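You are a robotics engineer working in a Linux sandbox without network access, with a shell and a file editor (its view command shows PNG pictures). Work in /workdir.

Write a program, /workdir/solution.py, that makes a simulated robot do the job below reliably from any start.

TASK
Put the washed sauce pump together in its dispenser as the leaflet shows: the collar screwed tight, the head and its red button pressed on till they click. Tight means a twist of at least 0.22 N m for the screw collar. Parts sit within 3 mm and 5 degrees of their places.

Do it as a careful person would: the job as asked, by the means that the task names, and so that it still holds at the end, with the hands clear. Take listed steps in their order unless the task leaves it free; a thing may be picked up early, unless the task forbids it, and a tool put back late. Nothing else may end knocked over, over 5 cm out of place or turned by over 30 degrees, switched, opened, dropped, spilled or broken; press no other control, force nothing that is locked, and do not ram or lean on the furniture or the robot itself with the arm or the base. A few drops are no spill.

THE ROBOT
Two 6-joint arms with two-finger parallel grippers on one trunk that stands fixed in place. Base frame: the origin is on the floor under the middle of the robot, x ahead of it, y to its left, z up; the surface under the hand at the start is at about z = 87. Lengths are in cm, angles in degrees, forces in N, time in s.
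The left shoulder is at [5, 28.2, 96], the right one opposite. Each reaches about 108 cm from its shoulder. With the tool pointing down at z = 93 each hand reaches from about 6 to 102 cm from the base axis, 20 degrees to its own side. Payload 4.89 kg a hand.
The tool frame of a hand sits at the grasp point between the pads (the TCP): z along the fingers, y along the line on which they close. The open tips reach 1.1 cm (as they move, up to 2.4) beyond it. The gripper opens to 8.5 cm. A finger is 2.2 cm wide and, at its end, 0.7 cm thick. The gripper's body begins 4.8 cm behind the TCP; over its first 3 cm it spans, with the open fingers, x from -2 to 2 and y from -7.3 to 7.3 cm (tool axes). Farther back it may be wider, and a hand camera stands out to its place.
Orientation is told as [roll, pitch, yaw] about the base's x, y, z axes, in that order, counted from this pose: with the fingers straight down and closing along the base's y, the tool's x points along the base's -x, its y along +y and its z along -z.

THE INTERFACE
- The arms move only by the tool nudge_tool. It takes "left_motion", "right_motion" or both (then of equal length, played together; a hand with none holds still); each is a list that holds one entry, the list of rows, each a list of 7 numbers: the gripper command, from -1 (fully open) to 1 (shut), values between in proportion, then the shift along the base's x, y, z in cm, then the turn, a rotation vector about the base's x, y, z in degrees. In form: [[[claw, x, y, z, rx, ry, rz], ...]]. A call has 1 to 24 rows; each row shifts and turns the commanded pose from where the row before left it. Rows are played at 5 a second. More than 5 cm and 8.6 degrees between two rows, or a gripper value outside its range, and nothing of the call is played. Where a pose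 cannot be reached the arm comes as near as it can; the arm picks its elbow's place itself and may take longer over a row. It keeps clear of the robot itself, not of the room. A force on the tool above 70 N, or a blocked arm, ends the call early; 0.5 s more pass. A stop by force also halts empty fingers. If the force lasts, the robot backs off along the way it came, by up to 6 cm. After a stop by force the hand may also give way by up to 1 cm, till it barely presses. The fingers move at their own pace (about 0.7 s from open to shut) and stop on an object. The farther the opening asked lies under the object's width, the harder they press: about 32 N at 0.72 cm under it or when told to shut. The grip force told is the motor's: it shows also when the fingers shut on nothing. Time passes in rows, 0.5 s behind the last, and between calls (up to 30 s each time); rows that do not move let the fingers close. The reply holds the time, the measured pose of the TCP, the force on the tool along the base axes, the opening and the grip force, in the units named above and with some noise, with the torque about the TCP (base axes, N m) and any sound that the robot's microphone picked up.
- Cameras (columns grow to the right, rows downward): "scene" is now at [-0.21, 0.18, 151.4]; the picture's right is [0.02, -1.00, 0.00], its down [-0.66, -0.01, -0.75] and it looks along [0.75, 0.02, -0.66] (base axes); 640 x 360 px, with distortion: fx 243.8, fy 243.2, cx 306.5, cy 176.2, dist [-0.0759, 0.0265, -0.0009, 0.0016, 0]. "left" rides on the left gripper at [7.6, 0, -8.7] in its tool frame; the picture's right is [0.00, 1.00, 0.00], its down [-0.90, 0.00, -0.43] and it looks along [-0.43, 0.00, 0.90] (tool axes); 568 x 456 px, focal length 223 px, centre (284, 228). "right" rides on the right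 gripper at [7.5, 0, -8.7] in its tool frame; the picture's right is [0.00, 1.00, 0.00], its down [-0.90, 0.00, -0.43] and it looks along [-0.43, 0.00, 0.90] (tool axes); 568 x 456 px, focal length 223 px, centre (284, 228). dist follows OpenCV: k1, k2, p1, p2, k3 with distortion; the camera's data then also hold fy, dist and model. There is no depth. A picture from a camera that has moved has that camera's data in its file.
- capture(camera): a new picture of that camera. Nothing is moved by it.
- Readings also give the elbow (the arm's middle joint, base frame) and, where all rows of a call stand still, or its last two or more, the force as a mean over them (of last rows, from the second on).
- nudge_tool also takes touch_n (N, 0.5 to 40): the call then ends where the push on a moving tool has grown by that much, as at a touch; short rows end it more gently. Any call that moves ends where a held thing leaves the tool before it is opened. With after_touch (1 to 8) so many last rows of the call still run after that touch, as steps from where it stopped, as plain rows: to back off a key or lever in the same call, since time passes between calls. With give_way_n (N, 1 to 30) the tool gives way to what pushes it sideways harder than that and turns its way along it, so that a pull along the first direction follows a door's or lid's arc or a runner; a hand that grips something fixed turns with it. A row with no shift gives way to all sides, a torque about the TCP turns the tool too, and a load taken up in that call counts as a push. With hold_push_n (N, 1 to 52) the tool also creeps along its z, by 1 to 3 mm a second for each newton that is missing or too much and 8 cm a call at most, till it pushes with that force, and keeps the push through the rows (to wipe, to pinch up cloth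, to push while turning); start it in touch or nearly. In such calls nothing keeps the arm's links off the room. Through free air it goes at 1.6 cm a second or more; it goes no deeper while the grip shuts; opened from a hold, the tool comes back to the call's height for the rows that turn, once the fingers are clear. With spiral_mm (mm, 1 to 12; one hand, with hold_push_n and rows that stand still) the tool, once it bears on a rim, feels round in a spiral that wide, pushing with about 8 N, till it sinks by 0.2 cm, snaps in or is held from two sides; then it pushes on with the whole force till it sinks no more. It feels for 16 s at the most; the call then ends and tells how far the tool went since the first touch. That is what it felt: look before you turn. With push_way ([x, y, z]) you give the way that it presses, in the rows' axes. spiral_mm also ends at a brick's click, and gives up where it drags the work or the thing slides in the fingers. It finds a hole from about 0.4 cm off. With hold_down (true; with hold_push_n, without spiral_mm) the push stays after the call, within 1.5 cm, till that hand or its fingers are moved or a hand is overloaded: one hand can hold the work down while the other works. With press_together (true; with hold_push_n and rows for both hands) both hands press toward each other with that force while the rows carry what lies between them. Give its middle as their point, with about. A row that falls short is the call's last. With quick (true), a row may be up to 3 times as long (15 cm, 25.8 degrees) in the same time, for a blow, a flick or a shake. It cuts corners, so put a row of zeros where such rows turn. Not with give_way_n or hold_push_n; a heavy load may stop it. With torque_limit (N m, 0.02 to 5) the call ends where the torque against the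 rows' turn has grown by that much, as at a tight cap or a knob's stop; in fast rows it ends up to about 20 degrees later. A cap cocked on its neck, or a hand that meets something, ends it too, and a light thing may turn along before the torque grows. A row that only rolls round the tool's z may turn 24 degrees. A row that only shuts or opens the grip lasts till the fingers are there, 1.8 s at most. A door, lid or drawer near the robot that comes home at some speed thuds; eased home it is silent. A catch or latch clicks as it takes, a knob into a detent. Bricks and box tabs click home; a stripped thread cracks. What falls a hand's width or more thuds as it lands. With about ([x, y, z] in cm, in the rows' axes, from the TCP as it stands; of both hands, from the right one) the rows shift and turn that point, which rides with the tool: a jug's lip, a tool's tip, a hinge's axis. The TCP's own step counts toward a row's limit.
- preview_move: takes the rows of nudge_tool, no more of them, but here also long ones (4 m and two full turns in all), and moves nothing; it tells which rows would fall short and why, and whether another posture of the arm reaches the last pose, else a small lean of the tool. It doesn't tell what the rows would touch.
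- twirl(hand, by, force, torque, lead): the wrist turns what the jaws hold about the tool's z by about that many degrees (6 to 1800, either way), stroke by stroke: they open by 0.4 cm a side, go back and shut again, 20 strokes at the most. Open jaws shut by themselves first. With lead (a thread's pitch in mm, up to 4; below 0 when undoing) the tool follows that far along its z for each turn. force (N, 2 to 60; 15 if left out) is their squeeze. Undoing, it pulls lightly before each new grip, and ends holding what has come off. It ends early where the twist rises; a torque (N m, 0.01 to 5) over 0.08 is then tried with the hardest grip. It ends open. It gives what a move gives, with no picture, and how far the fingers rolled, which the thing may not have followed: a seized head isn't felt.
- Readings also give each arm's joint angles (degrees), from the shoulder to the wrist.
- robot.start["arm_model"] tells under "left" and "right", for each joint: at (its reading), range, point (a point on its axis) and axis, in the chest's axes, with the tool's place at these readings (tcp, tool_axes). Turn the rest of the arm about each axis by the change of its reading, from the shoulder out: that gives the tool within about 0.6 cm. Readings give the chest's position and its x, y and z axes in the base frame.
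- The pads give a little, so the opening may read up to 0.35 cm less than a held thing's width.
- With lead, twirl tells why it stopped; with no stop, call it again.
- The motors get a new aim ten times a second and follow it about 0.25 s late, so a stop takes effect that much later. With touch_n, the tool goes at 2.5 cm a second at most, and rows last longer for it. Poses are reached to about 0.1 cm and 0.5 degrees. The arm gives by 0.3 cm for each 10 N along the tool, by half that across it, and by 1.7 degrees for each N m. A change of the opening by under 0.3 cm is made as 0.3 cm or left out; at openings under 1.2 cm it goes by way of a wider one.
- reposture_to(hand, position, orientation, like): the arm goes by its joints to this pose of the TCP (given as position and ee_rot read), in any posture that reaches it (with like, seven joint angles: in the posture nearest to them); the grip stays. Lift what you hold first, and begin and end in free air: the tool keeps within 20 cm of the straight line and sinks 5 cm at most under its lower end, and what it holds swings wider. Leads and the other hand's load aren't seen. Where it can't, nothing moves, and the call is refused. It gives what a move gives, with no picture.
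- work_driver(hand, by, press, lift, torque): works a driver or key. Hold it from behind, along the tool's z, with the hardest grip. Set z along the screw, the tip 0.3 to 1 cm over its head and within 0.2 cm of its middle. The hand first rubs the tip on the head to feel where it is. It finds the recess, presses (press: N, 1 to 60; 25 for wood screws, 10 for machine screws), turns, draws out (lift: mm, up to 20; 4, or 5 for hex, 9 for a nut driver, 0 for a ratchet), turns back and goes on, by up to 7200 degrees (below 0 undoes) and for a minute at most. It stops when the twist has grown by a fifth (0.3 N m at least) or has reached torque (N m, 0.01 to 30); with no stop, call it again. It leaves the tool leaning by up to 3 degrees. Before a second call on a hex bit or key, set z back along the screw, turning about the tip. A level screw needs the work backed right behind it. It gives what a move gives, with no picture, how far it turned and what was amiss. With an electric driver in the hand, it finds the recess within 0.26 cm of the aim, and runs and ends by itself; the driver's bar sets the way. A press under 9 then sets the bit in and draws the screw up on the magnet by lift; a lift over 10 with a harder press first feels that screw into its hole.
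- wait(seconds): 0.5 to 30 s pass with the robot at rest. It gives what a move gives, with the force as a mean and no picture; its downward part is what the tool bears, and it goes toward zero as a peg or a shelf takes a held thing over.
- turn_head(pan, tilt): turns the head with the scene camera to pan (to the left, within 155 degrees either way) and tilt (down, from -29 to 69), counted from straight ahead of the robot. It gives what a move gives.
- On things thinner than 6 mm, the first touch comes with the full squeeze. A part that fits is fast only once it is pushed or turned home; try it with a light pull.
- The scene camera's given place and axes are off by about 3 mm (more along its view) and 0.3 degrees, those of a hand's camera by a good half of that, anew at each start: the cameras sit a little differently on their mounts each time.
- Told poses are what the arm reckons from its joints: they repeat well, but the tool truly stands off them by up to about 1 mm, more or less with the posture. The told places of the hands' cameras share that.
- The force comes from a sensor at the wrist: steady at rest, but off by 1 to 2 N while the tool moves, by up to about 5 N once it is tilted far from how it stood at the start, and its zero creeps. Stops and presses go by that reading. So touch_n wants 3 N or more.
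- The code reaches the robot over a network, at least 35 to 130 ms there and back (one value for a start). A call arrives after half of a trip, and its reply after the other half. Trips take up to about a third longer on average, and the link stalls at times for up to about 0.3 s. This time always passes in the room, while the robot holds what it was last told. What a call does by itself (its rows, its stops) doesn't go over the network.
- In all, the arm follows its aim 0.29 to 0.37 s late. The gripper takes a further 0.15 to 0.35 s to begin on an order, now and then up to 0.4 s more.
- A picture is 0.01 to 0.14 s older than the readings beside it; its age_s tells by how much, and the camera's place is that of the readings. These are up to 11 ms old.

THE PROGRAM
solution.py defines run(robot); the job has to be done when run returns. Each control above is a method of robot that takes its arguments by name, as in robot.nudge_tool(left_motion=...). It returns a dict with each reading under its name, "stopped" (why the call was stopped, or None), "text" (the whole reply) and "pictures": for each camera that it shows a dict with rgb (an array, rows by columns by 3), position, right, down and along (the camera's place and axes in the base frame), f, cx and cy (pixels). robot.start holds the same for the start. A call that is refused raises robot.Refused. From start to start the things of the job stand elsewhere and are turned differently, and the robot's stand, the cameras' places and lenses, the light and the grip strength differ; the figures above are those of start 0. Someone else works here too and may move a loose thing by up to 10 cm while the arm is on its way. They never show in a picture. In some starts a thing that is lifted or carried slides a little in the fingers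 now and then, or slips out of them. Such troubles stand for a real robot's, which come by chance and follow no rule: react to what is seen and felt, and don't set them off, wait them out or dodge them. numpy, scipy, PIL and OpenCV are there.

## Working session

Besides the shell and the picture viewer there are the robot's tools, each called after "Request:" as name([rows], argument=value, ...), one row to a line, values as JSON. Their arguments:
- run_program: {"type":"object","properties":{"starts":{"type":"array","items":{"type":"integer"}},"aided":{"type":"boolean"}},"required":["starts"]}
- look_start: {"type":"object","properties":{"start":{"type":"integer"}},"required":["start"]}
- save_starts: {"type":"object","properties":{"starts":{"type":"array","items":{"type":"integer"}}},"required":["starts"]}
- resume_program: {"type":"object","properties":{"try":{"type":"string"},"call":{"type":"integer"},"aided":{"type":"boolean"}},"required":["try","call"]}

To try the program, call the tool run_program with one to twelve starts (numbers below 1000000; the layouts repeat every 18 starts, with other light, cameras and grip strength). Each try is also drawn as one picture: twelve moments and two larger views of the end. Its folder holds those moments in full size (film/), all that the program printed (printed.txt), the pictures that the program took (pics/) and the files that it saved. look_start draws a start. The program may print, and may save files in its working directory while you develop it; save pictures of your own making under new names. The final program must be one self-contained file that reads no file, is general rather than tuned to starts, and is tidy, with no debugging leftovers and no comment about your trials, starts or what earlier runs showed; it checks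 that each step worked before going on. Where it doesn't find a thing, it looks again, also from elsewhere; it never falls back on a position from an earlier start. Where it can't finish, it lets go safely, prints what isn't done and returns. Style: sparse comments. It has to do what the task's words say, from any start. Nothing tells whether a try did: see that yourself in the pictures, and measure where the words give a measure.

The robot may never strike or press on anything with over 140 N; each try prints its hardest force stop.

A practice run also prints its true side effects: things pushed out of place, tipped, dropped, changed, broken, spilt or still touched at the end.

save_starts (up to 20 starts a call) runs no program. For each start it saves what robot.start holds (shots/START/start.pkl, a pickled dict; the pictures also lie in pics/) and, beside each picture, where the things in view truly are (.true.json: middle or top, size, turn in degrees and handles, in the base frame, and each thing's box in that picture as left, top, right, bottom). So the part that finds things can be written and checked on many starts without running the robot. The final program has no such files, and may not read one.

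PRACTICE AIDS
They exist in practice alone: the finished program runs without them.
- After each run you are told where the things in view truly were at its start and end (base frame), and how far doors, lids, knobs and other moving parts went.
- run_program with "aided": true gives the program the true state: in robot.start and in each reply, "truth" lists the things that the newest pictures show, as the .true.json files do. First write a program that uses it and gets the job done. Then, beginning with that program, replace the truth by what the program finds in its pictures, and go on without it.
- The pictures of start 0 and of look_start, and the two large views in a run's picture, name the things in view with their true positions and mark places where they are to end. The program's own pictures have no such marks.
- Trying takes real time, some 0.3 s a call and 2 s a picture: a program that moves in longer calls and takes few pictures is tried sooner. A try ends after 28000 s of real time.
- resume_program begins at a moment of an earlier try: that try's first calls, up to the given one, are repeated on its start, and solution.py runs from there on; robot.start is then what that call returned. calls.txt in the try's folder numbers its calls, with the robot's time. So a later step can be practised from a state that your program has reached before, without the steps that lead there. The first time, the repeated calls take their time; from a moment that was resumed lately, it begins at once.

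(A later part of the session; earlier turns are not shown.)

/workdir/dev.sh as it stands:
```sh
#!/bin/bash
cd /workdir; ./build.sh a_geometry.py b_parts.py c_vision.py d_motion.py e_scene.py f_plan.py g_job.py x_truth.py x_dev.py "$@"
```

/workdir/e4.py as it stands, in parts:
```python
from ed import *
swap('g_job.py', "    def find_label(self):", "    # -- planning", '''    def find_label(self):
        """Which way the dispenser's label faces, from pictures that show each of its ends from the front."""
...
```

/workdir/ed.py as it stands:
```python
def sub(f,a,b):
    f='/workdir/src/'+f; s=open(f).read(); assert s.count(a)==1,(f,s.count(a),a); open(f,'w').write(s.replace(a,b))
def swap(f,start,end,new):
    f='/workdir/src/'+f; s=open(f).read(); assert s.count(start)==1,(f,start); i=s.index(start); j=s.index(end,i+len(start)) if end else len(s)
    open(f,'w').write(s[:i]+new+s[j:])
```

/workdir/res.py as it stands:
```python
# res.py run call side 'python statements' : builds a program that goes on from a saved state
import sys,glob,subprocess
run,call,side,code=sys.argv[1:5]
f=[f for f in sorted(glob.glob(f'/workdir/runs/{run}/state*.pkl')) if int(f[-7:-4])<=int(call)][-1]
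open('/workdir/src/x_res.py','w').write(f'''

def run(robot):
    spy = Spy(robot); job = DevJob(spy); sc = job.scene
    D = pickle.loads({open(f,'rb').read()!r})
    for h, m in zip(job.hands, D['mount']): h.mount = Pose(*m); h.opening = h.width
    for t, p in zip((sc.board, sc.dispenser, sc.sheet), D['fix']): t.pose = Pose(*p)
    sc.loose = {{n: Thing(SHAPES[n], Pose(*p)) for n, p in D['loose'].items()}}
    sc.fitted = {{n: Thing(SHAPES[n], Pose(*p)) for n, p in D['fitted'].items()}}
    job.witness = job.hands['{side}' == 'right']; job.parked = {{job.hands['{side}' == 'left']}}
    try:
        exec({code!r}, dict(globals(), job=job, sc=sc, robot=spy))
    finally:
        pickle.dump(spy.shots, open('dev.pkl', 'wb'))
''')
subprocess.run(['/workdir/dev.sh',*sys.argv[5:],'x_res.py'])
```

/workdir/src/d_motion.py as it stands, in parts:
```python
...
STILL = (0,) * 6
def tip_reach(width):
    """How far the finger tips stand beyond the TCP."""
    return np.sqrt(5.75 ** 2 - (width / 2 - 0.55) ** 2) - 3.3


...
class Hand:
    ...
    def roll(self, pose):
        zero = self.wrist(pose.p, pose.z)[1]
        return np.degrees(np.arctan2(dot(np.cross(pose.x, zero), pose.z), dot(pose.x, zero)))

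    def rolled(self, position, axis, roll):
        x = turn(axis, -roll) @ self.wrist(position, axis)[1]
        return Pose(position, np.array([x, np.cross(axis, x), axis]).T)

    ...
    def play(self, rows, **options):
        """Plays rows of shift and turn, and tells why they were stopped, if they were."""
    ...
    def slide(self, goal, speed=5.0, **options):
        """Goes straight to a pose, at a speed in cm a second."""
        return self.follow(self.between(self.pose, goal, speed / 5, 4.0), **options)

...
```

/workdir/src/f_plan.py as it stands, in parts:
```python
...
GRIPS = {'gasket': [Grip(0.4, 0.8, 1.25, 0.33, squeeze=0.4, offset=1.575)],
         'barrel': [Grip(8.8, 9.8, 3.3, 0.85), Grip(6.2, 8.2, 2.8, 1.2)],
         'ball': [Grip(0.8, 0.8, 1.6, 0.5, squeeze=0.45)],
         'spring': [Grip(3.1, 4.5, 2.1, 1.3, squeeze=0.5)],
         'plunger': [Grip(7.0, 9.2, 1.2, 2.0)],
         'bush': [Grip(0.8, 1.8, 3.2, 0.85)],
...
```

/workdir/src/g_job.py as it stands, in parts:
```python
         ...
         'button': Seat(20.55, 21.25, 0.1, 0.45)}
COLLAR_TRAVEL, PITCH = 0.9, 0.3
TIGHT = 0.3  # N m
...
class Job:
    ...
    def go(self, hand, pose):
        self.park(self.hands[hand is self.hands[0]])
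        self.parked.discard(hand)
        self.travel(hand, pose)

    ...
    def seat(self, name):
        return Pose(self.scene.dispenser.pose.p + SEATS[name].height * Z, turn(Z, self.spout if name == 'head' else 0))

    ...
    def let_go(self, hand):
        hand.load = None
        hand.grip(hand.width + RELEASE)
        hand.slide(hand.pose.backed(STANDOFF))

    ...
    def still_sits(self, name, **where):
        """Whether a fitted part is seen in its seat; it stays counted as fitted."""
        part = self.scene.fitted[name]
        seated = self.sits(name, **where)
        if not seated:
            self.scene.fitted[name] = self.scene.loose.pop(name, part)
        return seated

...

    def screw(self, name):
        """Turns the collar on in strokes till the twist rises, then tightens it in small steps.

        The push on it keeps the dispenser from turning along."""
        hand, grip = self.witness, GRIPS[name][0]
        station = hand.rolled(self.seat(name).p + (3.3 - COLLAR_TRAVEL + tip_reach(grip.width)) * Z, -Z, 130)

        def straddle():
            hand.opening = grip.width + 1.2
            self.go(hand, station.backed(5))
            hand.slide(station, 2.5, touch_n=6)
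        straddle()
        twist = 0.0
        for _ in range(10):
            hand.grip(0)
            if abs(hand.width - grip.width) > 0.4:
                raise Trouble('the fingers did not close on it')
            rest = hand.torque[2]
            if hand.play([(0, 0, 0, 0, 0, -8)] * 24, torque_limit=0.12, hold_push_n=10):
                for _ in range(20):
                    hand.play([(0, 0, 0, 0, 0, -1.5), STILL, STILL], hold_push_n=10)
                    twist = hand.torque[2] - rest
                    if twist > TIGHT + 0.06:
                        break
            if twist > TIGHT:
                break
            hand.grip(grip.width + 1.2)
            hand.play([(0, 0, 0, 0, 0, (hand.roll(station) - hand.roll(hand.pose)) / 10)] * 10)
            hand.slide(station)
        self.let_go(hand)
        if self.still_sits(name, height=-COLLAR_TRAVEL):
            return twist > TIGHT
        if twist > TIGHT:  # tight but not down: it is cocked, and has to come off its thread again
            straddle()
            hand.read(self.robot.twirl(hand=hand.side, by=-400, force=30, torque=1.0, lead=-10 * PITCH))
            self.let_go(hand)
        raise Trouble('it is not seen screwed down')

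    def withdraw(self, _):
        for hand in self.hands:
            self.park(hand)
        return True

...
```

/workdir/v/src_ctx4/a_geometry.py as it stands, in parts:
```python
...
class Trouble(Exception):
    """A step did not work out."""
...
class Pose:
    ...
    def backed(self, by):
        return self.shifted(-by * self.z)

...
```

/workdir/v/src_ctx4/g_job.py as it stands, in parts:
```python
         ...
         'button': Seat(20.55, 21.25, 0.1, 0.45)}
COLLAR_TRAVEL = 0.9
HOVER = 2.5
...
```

```bash
cd /workdir && python3 - <<'EOF'
from ed import *
swap('g_job.py','    def screw(self, name):','    def withdraw(self, _):','''    def screw(self, name):
        """Turns the collar on in strokes till the twist rises, then tightens it in small steps.

        The push on it keeps the dispenser from turning along."""
        hand, grip = self.witness, GRIPS[name][0]

        def take(roll):
            station = hand.rolled(self.seat(name).p + (3.3 - COLLAR_TRAVEL + tip_reach(grip.width)) * Z, -Z, roll)
            if hand.holding:
                hand.grip(grip.width + 1.2)
                hand.play([(0, 0, 0, 0, 0, (roll - hand.roll(hand.pose)) / 10)] * 10)
                hand.slide(station)
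            else:
                hand.opening = grip.width + 1.2
                self.go(hand, station.backed(5))
                hand.slide(station, 2.5, touch_n=6)
            hand.grip(0)
            if abs(hand.width - grip.width) > 0.4:
                raise Trouble('the fingers did not close on it')
        twist = 0.0
        for _ in range(10):
            take(130)
            rest = hand.torque[2]
            if hand.play([(0, 0, 0, 0, 0, -8)] * 24, torque_limit=0.12, hold_push_n=10):
                for _ in range(20):
                    hand.play([(0, 0, 0, 0, 0, -1.5), STILL, STILL], hold_push_n=10)
                    twist = hand.torque[2] - rest
                    if twist > TIGHT + 0.06:
                        break
            if twist > TIGHT:
                break
        self.let_go(hand)
        if self.still_sits(name, height=-COLLAR_TRAVEL):
            return twist > TIGHT
        if twist > TIGHT:  # tight but not down: it is cocked, and has to come off its thread again
            for _ in range(2):
                take(-62)
                hand.play([STILL] * 3 + [(0, 0, 0, 0, 0, 8)] * 21, hold_push_n=10)
            self.let_go(hand)
        raise Trouble('it is not seen screwed down')

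''')
sub('g_job.py','COLLAR_TRAVEL, PITCH = 0.9, 0.3','COLLAR_TRAVEL = 0.9')
EOF
grep -n "== \|label" runs/026_start119/log.txt | head -40; head -5 runs/027_start119/calls.txt; grep -n "==" runs/027_start119/log.txt; ls runs/027_start119; head -3 runs/027_start119/log.txt
```

```text
2:== locate parts call 0
28:== fit gasket call 26
62:== fit barrel call 61
123:== fit ball call 122
144:== fit spring call 142
168:== fit plunger call 165
200:== fit bush call 199
252:== fit collar call 253
279:== screw collar call 280
360:== fit ring call 361
387:== fit head call 388
389:  label 179.9723691480858 board -0.027630851914219743
423:== press head call 424
424:== aim head call 424
425:== fit button call 424
488:== press button call 491
489:== check head call 491
495:== withdraw hands call 497
1 2.8 s nudge_tool
2 6.9 s nudge_tool
3 7.0 s capture
4 11.6 s nudge_tool
5 11.7 s capture
1:== screw collar call 0
calls.txt
dev.pkl
film
film.png
log.txt
pics
printed.txt
solution.py
state000.pkl
== screw collar call 0
      1 t644 straddle>go r [ 61.02  -0.67 109.17] [-0.  0. 79.] w 6.71 F [ 0.1  0.5 -0.3] Tz 0.01  
      2 t647 straddle>go r [ 61.04  -0.65 108.13] [  0.  -0. 156.] w 6.71 F [0.1 0.6 0.1] Tz 0.01  
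```

```bash
cd /workdir && cat > src/x_cfg.py <<'EOF'


SEED = 3
P_DROP = {'*': 0.0}
P_SKEW = 0.0
P_PRESS = 0.0
P_COCK = 1
EOF
python3 res.py 026_start119 280 right "job.insist(job.screw,'collar'); print(job.find_label(), TRUTH['dispenser'])" x_cfg.py x_fault.py; tail -c 300 solution.py
```

```text
ob.witness = job.hands['right' == 'right']; job.parked = {job.hands['right' == 'left']}
    try:
        exec("job.insist(job.screw,'collar'); print(job.find_label(), TRUTH['dispenser'])", dict(globals(), job=job, sc=sc, robot=spy))
    finally:
        pickle.dump(spy.shots, open('dev.pkl', 'wb'))
```

Request:
resume_program(try="026_start119", call=280, aided=true)

```text
start 119: the program ran to its end; ended at 863 s after 92 calls; force stops 0; side effects: none; picture: runs/028_start119/film.png
truly, at the start (base frame, cm): neck gasket middle [61.5, 15.5, 88.7], turned -90.0 degrees; pump barrel middle [68.3, 12.5, 92.7], turned -32.0 degrees; valve ball middle [59.7, 30.7, 87.8], turned -53.0 degrees; return spring middle [55.8, 17.9, 90.0], turned -143.0 degrees; pump plunger middle [70.0, -14.5, 92.5], turned -90.0 degrees; guide bush middle [79.6, -17.1, 87.9], turned 10.0 degrees; portion ring middle [70.6, -34.0, 87.6], turned -32.0 degrees; screw collar middle [61.5, -19.3, 90.1], turned -90.0 degrees; pump head middle [74.9, -23.2, 89.2], turned -4.0 degrees; push button middle [54.1, 8.4, 88.5], turned 14.0 degrees; sanitiser spray trigger middle [81.8, -33.7, 109.5], turned to -0.0 degrees (shut 0.0, open 20.0); sauce dispenser middle [61.0, -0.5, 93.4], turned -90.0 degrees; sauce pump parts board middle [64.0, -0.5, 88.6], turned -90.0 degrees
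truly, at the end (base frame, cm): pump plunger middle [60.9, -0.7, 102.5], turned -70.0 degrees; portion ring middle [70.6, -34.0, 87.6], turned -32.0 degrees; screw collar middle [61.0, -0.6, 100.0], turned -76.0 degrees; pump head middle [74.8, -23.1, 89.3], turned -4.0 degrees; push button middle [54.1, 8.4, 88.5], turned 14.0 degrees; sauce dispenser middle [61.0, -0.6, 93.4], turned -91.0 degrees; sauce pump parts board middle [64.0, -0.6, 88.6], turned -90.0 degrees; steel scourer middle [90.0, -17.5, 89.1]; sanitiser spray middle [85.0, -35.5, 100.5], turned -30.0 degrees; sauce pump leaflet middle [91.1, 9.5, 100.3], turned -94.0 degrees; dinner plate middle [66.0, 60.5, 88.2], turned 180.0 degrees
truly, parts that move: sanitiser spray trigger turns from 0 (shut) to 20 (open) degrees: -0 at the start, -0 to -0 on the way, -0 at the end
collar: it is not seen screwed down
  (call 54)
179.9723691480858 {'name': 'sauce dispenser', 'centre': [61.0, -0.6, 93.4], 'size': [11.6, 11.6, 11.2], 'yaw': -91.0, 'tilt': 0, 'foot_top_z': [87.8, 99.0]}
```

```bash
cd /workdir && cut -c1-190 runs/028_start119/log.txt | sed -n 1,110p
```

```text
FAULTS set() set() False 0.0
== screw collar call 0
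      1 t644 take>go r [ 61.04  -0.67 109.2 ] [-0.  0. 79.] w 6.71 F [ 0.   0.4 -0.4] Tz 0.02  
      2 t647 take>go r [ 61.05  -0.64 108.08] [  0.  -0. 156.] w 6.71 F [-0.2  0.3  0. ] Tz 0.02  
      3 t650 screw>take r [ 61.04  -0.64 103.05] [ -0.   0. 156.] w 6.67 F [-0.2 -0.3  0.4] Tz 0.02  
      4 t652 take>grip r [ 61.09  -0.58 103.1 ] [ -0.   0. 156.] w 5.42 F [0.7 3.4 2.2] Tz 0.01  
      5 t658 _run_code>screw r [ 60.94  -0.49 102.93] [ -0.   0. -36.] w 5.42 F [-1.1  6.   8.2] Tz 0.06  
      6 t660 take>grip r [ 60.94  -0.49 102.93] [ -0.   0. -36.] w 6.75 F [0.5 0.1 0. ] Tz 0.01  
      7 t663 screw>take r [ 61.05  -0.69 102.57] [  0.   0. 156.] w 6.75 F [-0.2  0.5 -0.3] Tz 0.01  
      8 t664 screw>take r [ 61.    -0.58 102.99] [ -0.   0. 156.] w 6.75 F [ 0.2  0.1 -0.5] Tz 0.01  
      9 t666 take>grip r [ 60.98  -0.55 103.04] [ -0.   0. 156.] w 5.5 F [ 0.6  0.4 -0.3] Tz 0.0  
      10 t672 _run_code>screw r [ 61.06  -0.57 102.91] [ -0.   0. -36.] w 5.5 F [-0.7 -0.7 10.1] Tz 0.05  
      11 t675 take>grip r [ 61.06  -0.57 102.92] [ -0.   0. -36.] w 6.67 F [0.1 0.2 0. ] Tz 0.02  
      12 t677 screw>take r [ 61.03  -0.58 102.42] [ -0.  -0. 156.] w 6.67 F [-0.1 -0.3  0.3] Tz 0.03  
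      13 t678 screw>take r [ 60.93  -0.64 103.05] [  0.   0. 156.] w 6.67 F [-0.4  0.7  0.3] Tz 0.0  
      14 t681 take>grip r [ 61.01  -0.58 103.1 ] [ -0.   0. 156.] w 5.5 F [ 1.   3.6 -0.5] Tz 0.0  
      15 t686 _run_code>screw r [ 60.99  -0.56 102.93] [ -0.  -0. -36.] w 5.5 F [-0.6  0.9  8. ] Tz 0.05  
      16 t689 take>grip r [ 60.99  -0.56 102.94] [ -0.  -0. -36.] w 6.67 F [-0.1  0.2 -0.2] Tz 0.01  
      17 t692 screw>take r [ 60.97  -0.65 102.48] [ -0.   0. 156.] w 6.67 F [0.2 0.2 0.5] Tz 0.02  
      18 t692 screw>take r [ 60.97  -0.54 103.09] [ -0.   0. 156.] w 6.67 F [ 0.3  0.  -0.8] Tz 0.01  
      19 t695 take>grip r [ 60.96  -0.54 103.1 ] [  0.   0. 156.] w 5.5 F [-0.1  0.4  2.4] Tz 0.0  
      20 t702 _run_code>screw r [ 61.03  -0.62 102.96] [  0.  -0. -36.] w 5.5 F [ 3.2  0.4 10.6] Tz 0.05  
      21 t704 take>grip r [ 61.04  -0.61 102.96] [  0.  -0. -36.] w 6.67 F [ 0.  -0.1  0.4] Tz 0.01  
      22 t707 screw>take r [ 61.    -0.61 102.45] [  0.  -0. 156.] w 6.67 F [ 0.2 -0.3  0.2] Tz 0.01  
      23 t708 screw>take r [ 61.01  -0.6  103.08] [  0.  -0. 156.] w 6.67 F [ 0.4  0.1 -0.4] Tz 0.01  
      24 t710 take>grip r [ 61.01  -0.58 103.13] [  0.   0. 156.] w 5.5 F [0.4 0.  0.3] Tz 0.02  
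      25 t715 _run_code>screw r [ 61.    -0.58 102.99] [ -0.   0. -36.] w 5.5 F [-0.7 -0.4 10.8] Tz 0.06  
      26 t717 take>grip r [ 61.    -0.58 102.99] [ -0.   0. -36.] w 6.67 F [0.  0.3 0.3] Tz 0.02  
      27 t720 screw>take r [ 61.02  -0.57 102.51] [  0.   0. 156.] w 6.67 F [-0.1 -0.2  0.7] Tz 0.03  
      28 t721 screw>take r [ 61.02  -0.64 103.07] [ -0.  -0. 156.] w 6.67 F [0.2 0.2 0.2] Tz 0.01  
      29 t724 take>grip r [ 61.01  -0.6  103.09] [ -0.  -0. 156.] w 5.42 F [0.3 0.4 0.2] Tz 0.0  
      30 t728 _run_code>screw r [ 61.02  -0.57 102.96] [-0. -0. 30.] w 5.38 F [0.6 0.7 0.3] Tz -0.25 stopped in row 18 (right hand): the torque grew by the amount asked; the commanded pose i
      31 t729 _run_code>screw r [ 61.02  -0.57 102.96] [-0. -0. 30.] w 5.38 F [-1.   0.  12.3] Tz 0.23  
      32 t730 _run_code>screw r [ 61.02  -0.56 102.96] [-0. -0. 28.] w 5.38 F [-1.3 -0.5 10.4] Tz 0.27  
      33 t732 _run_code>screw r [ 61.02  -0.56 102.96] [-1. -0. 27.] w 5.38 F [-1.3 -0.6 10.8] Tz 0.33  
      34 t733 _run_code>screw r [ 61.02  -0.56 102.96] [-1. -0. 26.] w 5.38 F [-0.7 -0.5 10.2] Tz 0.41  
      35 t735 let_go>grip r [ 61.02  -0.56 102.96] [-1. -0. 26.] w 6.32 F [-0.1 -0.4 -0.2] Tz 0.01  
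      36 t737 screw>let_go r [ 60.94  -0.56 107.04] [-1. -0. 25.] w 6.32 F [-0.5  0.  -0.1] Tz 0.0  
      37 t742 circle>go r [ 60.95  -0.55 111.62] [  0.  -0. -90.] w 8.5 F [ 0.2 -0.1 -0.5] Tz 0.01  
      39 t746 circle>go r [ 60.94  -0.53 111.64] [ 0.  0. 26.] w 8.5 F [0.  0.  0.1] Tz 0.03  
      41 t751 circle>go r [ 60.95  -0.52 111.6 ] [  0.   0. 141.] w 8.5 F [0.2 0.  0.1] Tz 0.04  
  dispenser [60.98 -0.66 87.79] [-0.02 -0.06]
  sits collar True [-0.03 -0.01 -0.92] tilt 0.3 yaw 9.7 | true [  0.   0. 100.] tilt 0 yaw -74.0
      43 t757 take>go r [ 60.95  -0.8  108.27] [ -0.   0. -22.] w 6.71 F [0.1 0.1 0.1] Tz 0.01  
      44 t758 take>go r [ 60.93  -0.77 108.  ] [ -0.   0. -36.] w 6.71 F [0.2 0.1 0.6] Tz 0.03  
      45 t761 screw>take r [ 61.07  -0.67 102.97] [  0.   0. -36.] w 6.71 F [-0.5  0.4  0.5] Tz 0.02  
      46 t763 take>grip r [ 61.09  -0.63 103.  ] [  0.   0. -36.] w 5.42 F [0.6 2.5 1.1] Tz 0.05  
      47 t769 _run_code>screw r [ 60.94  -0.54 103.12] [ -0.  -0. 132.] w 5.42 F [-2.7  6.4 10.5] Tz 0.02  
      48 t771 take>grip r [ 60.94  -0.53 103.12] [ -0.  -0. 132.] w 6.67 F [0.4 0.5 0. ] Tz 0.01  
      49 t774 screw>take r [ 61.06  -0.72 102.61] [ -0.  -0. -36.] w 6.67 F [-0.5 -0.1 -0.1] Tz 0.02  
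      50 t774 screw>take r [ 60.96  -0.6  103.04] [  0.   0. -36.] w 6.67 F [ 0.2  0.2 -0.7] Tz 0.01  
      51 t777 take>grip r [ 60.97  -0.58 103.07] [  0.   0. -36.] w 5.5 F [ 0.9  3.7 -0.4] Tz 0.06  
      52 t783 _run_code>screw r [ 61.03  -0.66 103.18] [  0.   0. 132.] w 5.5 F [ 2.7  1.1 10.5] Tz -0.04  
      53 t785 let_go>grip r [ 61.03  -0.66 103.19] [  0.   0. 132.] w 6.4 F [-0.2  0.  -0.1] Tz 0.01  
      54 t787 screw>let_go r [ 60.96  -0.64 107.26] [  0.   0. 132.] w 6.4 F [ 0.4 -0.1 -0.5] Tz 0.01  
  TROUBLE it is not seen screwed down
  RECOVER collar  54
      55 t788 let_go>grip r [ 60.96  -0.64 107.25] [  0.   0. 132.] w 7.29 F [ 0.7  0.  -0.5] Tz 0.0  
      56 t790 recover>let_go r [ 60.97  -0.64 111.75] [  0.   0. 132.] w 7.29 F [-0.1  0.3 -1. ] Tz 0.0  
      57 t792 take>go r [ 60.98  -0.64 108.02] [ -0.   0. 156.] w 6.67 F [-0.3  0.2  0.6] Tz 0.03  
      58 t795 screw>take r [ 61.01  -0.63 103.  ] [  0.   0. 156.] w 6.67 F [0.2 0.  0.6] Tz 0.02  
      59 t797 take>grip r [ 61.01  -0.6  103.02] [  0.   0. 156.] w 5.42 F [0.3 0.5 1. ] Tz 0.02  
      60 t802 _run_code>screw r [ 61.01  -0.62 102.86] [  0.   0. -36.] w 5.42 F [-0.1 -1.1 10.2] Tz 0.06  
      61 t804 take>grip r [ 61.01  -0.62 102.87] [  0.   0. -36.] w 6.67 F [ 0.1 -0.2  0.3] Tz 0.02  
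      62 t807 screw>take r [ 61.01  -0.62 102.4 ] [  0.   0. 156.] w 6.67 F [0.  0.1 0.3] Tz 0.03  
      63 t808 screw>take r [ 61.    -0.7  103.06] [  0.   0. 156.] w 6.67 F [ 0.  -0.1 -0.9] Tz 0.03  
      64 t810 take>grip r [ 61.02  -0.62 103.1 ] [  0.   0. 156.] w 5.5 F [ 3.6  3.5 -0.1] Tz 0.01  
      65 t814 _run_code>screw r [ 60.97  -0.61 102.94] [ 0.  0. 18.] w 5.5 F [-0.2  0.   0.9] Tz -0.15 stopped in row 19 (right hand): the torque grew by the amount asked; the commanded pose
      66 t816 _run_code>screw r [ 60.96  -0.61 102.94] [ 0. -0. 18.] w 5.5 F [-0.6 -1.2 12.2] Tz 0.15  
      67 t817 _run_code>screw r [ 60.96  -0.61 102.94] [ 0. -0. 16.] w 5.5 F [-0.3 -0.7 10. ] Tz 0.23  
      68 t818 _run_code>screw r [ 60.96  -0.61 102.93] [-0. -0. 15.] w 5.5 F [-0.7 -0.7 10.2] Tz 0.25  
      69 t820 _run_code>screw r [ 60.96  -0.6  102.93] [-0. -0. 14.] w 5.5 F [-0.8 -0.6 10.4] Tz 0.21  
      70 t821 _run_code>screw r [ 60.96  -0.6  102.93] [-0. -0. 12.] w 5.5 F [-1.3 -0.2  9.7] Tz 0.33  
      71 t822 _run_code>screw r [ 60.97  -0.6  102.91] [-0. -0. 11.] w 5.5 F [-0.8 -0.1  9.6] Tz 0.31  
      72 t824 _run_code>screw r [ 60.98  -0.59 102.89] [-0. -0.  9.] w 5.42 F [-0.3  0.4  9.2] Tz 0.26  
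      73 t825 _run_code>screw r [ 61.    -0.61 102.88] [-0. -0.  8.] w 5.42 F [-0.9 -0.3  9.7] Tz 0.31  
      74 t826 _run_code>screw r [ 61.01  -0.61 102.86] [-0. -0.  6.] w 5.42 F [-1.  -0.4  9.9] Tz 0.31  
      75 t828 _run_code>screw r [ 61.01  -0.61 102.86] [-0. -0.  5.] w 5.38 F [-0.7 -0.6 10.4] Tz 0.49  
      76 t830 let_go>grip r [ 61.01  -0.61 102.86] [-0. -0.  5.] w 6.32 F [ 0.4 -0.2  0.2] Tz 0.02  
      77 t832 screw>let_go r [ 61.01  -0.59 106.9 ] [-0. -0.  4.] w 6.36 F [-0.2  0.8 -0.5] Tz 0.02  
      78 t836 circle>go r [ 60.98  -0.61 111.66] [  0.   0. -89.] w 8.5 F [-0.2  0.2  0.3] Tz 0.0  
      80 t840 circle>go r [ 60.98  -0.6  111.67] [-0.  0. 26.] w 8.5 F [0.1 0.4 0. ] Tz 0.03  
      82 t845 circle>go r [ 60.98  -0.59 111.67] [  0.   0. 141.] w 8.5 F [-0.3  0.5  0. ] Tz 0.02  
  dispenser [60.99 -0.7  87.79] [-0.01 -0.1 ]
  sits collar True [-0.03 -0.02 -0.91] tilt 0.4 yaw 2.2 | true [  0.   0. 100.] tilt 0 yaw -76.0
      84 t851 find_label>go r [ 56.65   8.5  111.71] [ -0.  -0. -18.] w 8.5 F [ 0.7 -0.2  0.3] Tz 0.01  
      85 t854 find_label>go r [ 55.44  11.18 102.81] [ -0.   0. -65.] w 8.5 F [-0.1  0.8  0.9] Tz 0.04  
      87 t857 find_label>go r [ 48.89   4.16 102.76] [  0.   0. -22.] w 8.5 F [0.6 0.3 0.6] Tz 0.03  
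      89 t860 find_label>go r [ 49.    -5.64 102.8 ] [ 0.  0. 22.] w 8.5 F [-0.2  0.6  0.1] Tz 0.03  
      91 t863 find_label>go r [ 55.46 -12.52 102.78] [ 0.  0. 65.] w 8.5 F [-0.2  0.4  0.2] Tz 0.01  
  label 179.9723691480858 board -0.027630851914219743
```

```bash
cd /workdir && ./dev.sh && wc -l solution.py && cat src/x_truth.py
```

```text
1763 solution.py


import pickle
NAMES = {'neck gasket': 'gasket', 'pump barrel': 'barrel', 'valve ball': 'ball', 'return spring': 'spring', 'pump plunger': 'plunger',
         'guide bush': 'bush', 'screw collar': 'collar', 'portion ring': 'ring', 'pump head': 'head', 'push button': 'button',
         'sauce dispenser': 'dispenser'}
TRUTH = {}


def note_truth(reply):
    for t in reply.get('truth', []):
        TRUTH[NAMES.get(t['name'], t['name'])] = t


def true_thing(name, t=None):
    t = t or TRUTH[name]
    shape = DISPENSER if name == 'dispenser' else SHAPES[name]
    R = turn(Z, t['yaw']) @ turn(X, t['tilt'])
    return Thing(shape, Pose(np.array(t['centre']) - R @ shape.middle, R))
```

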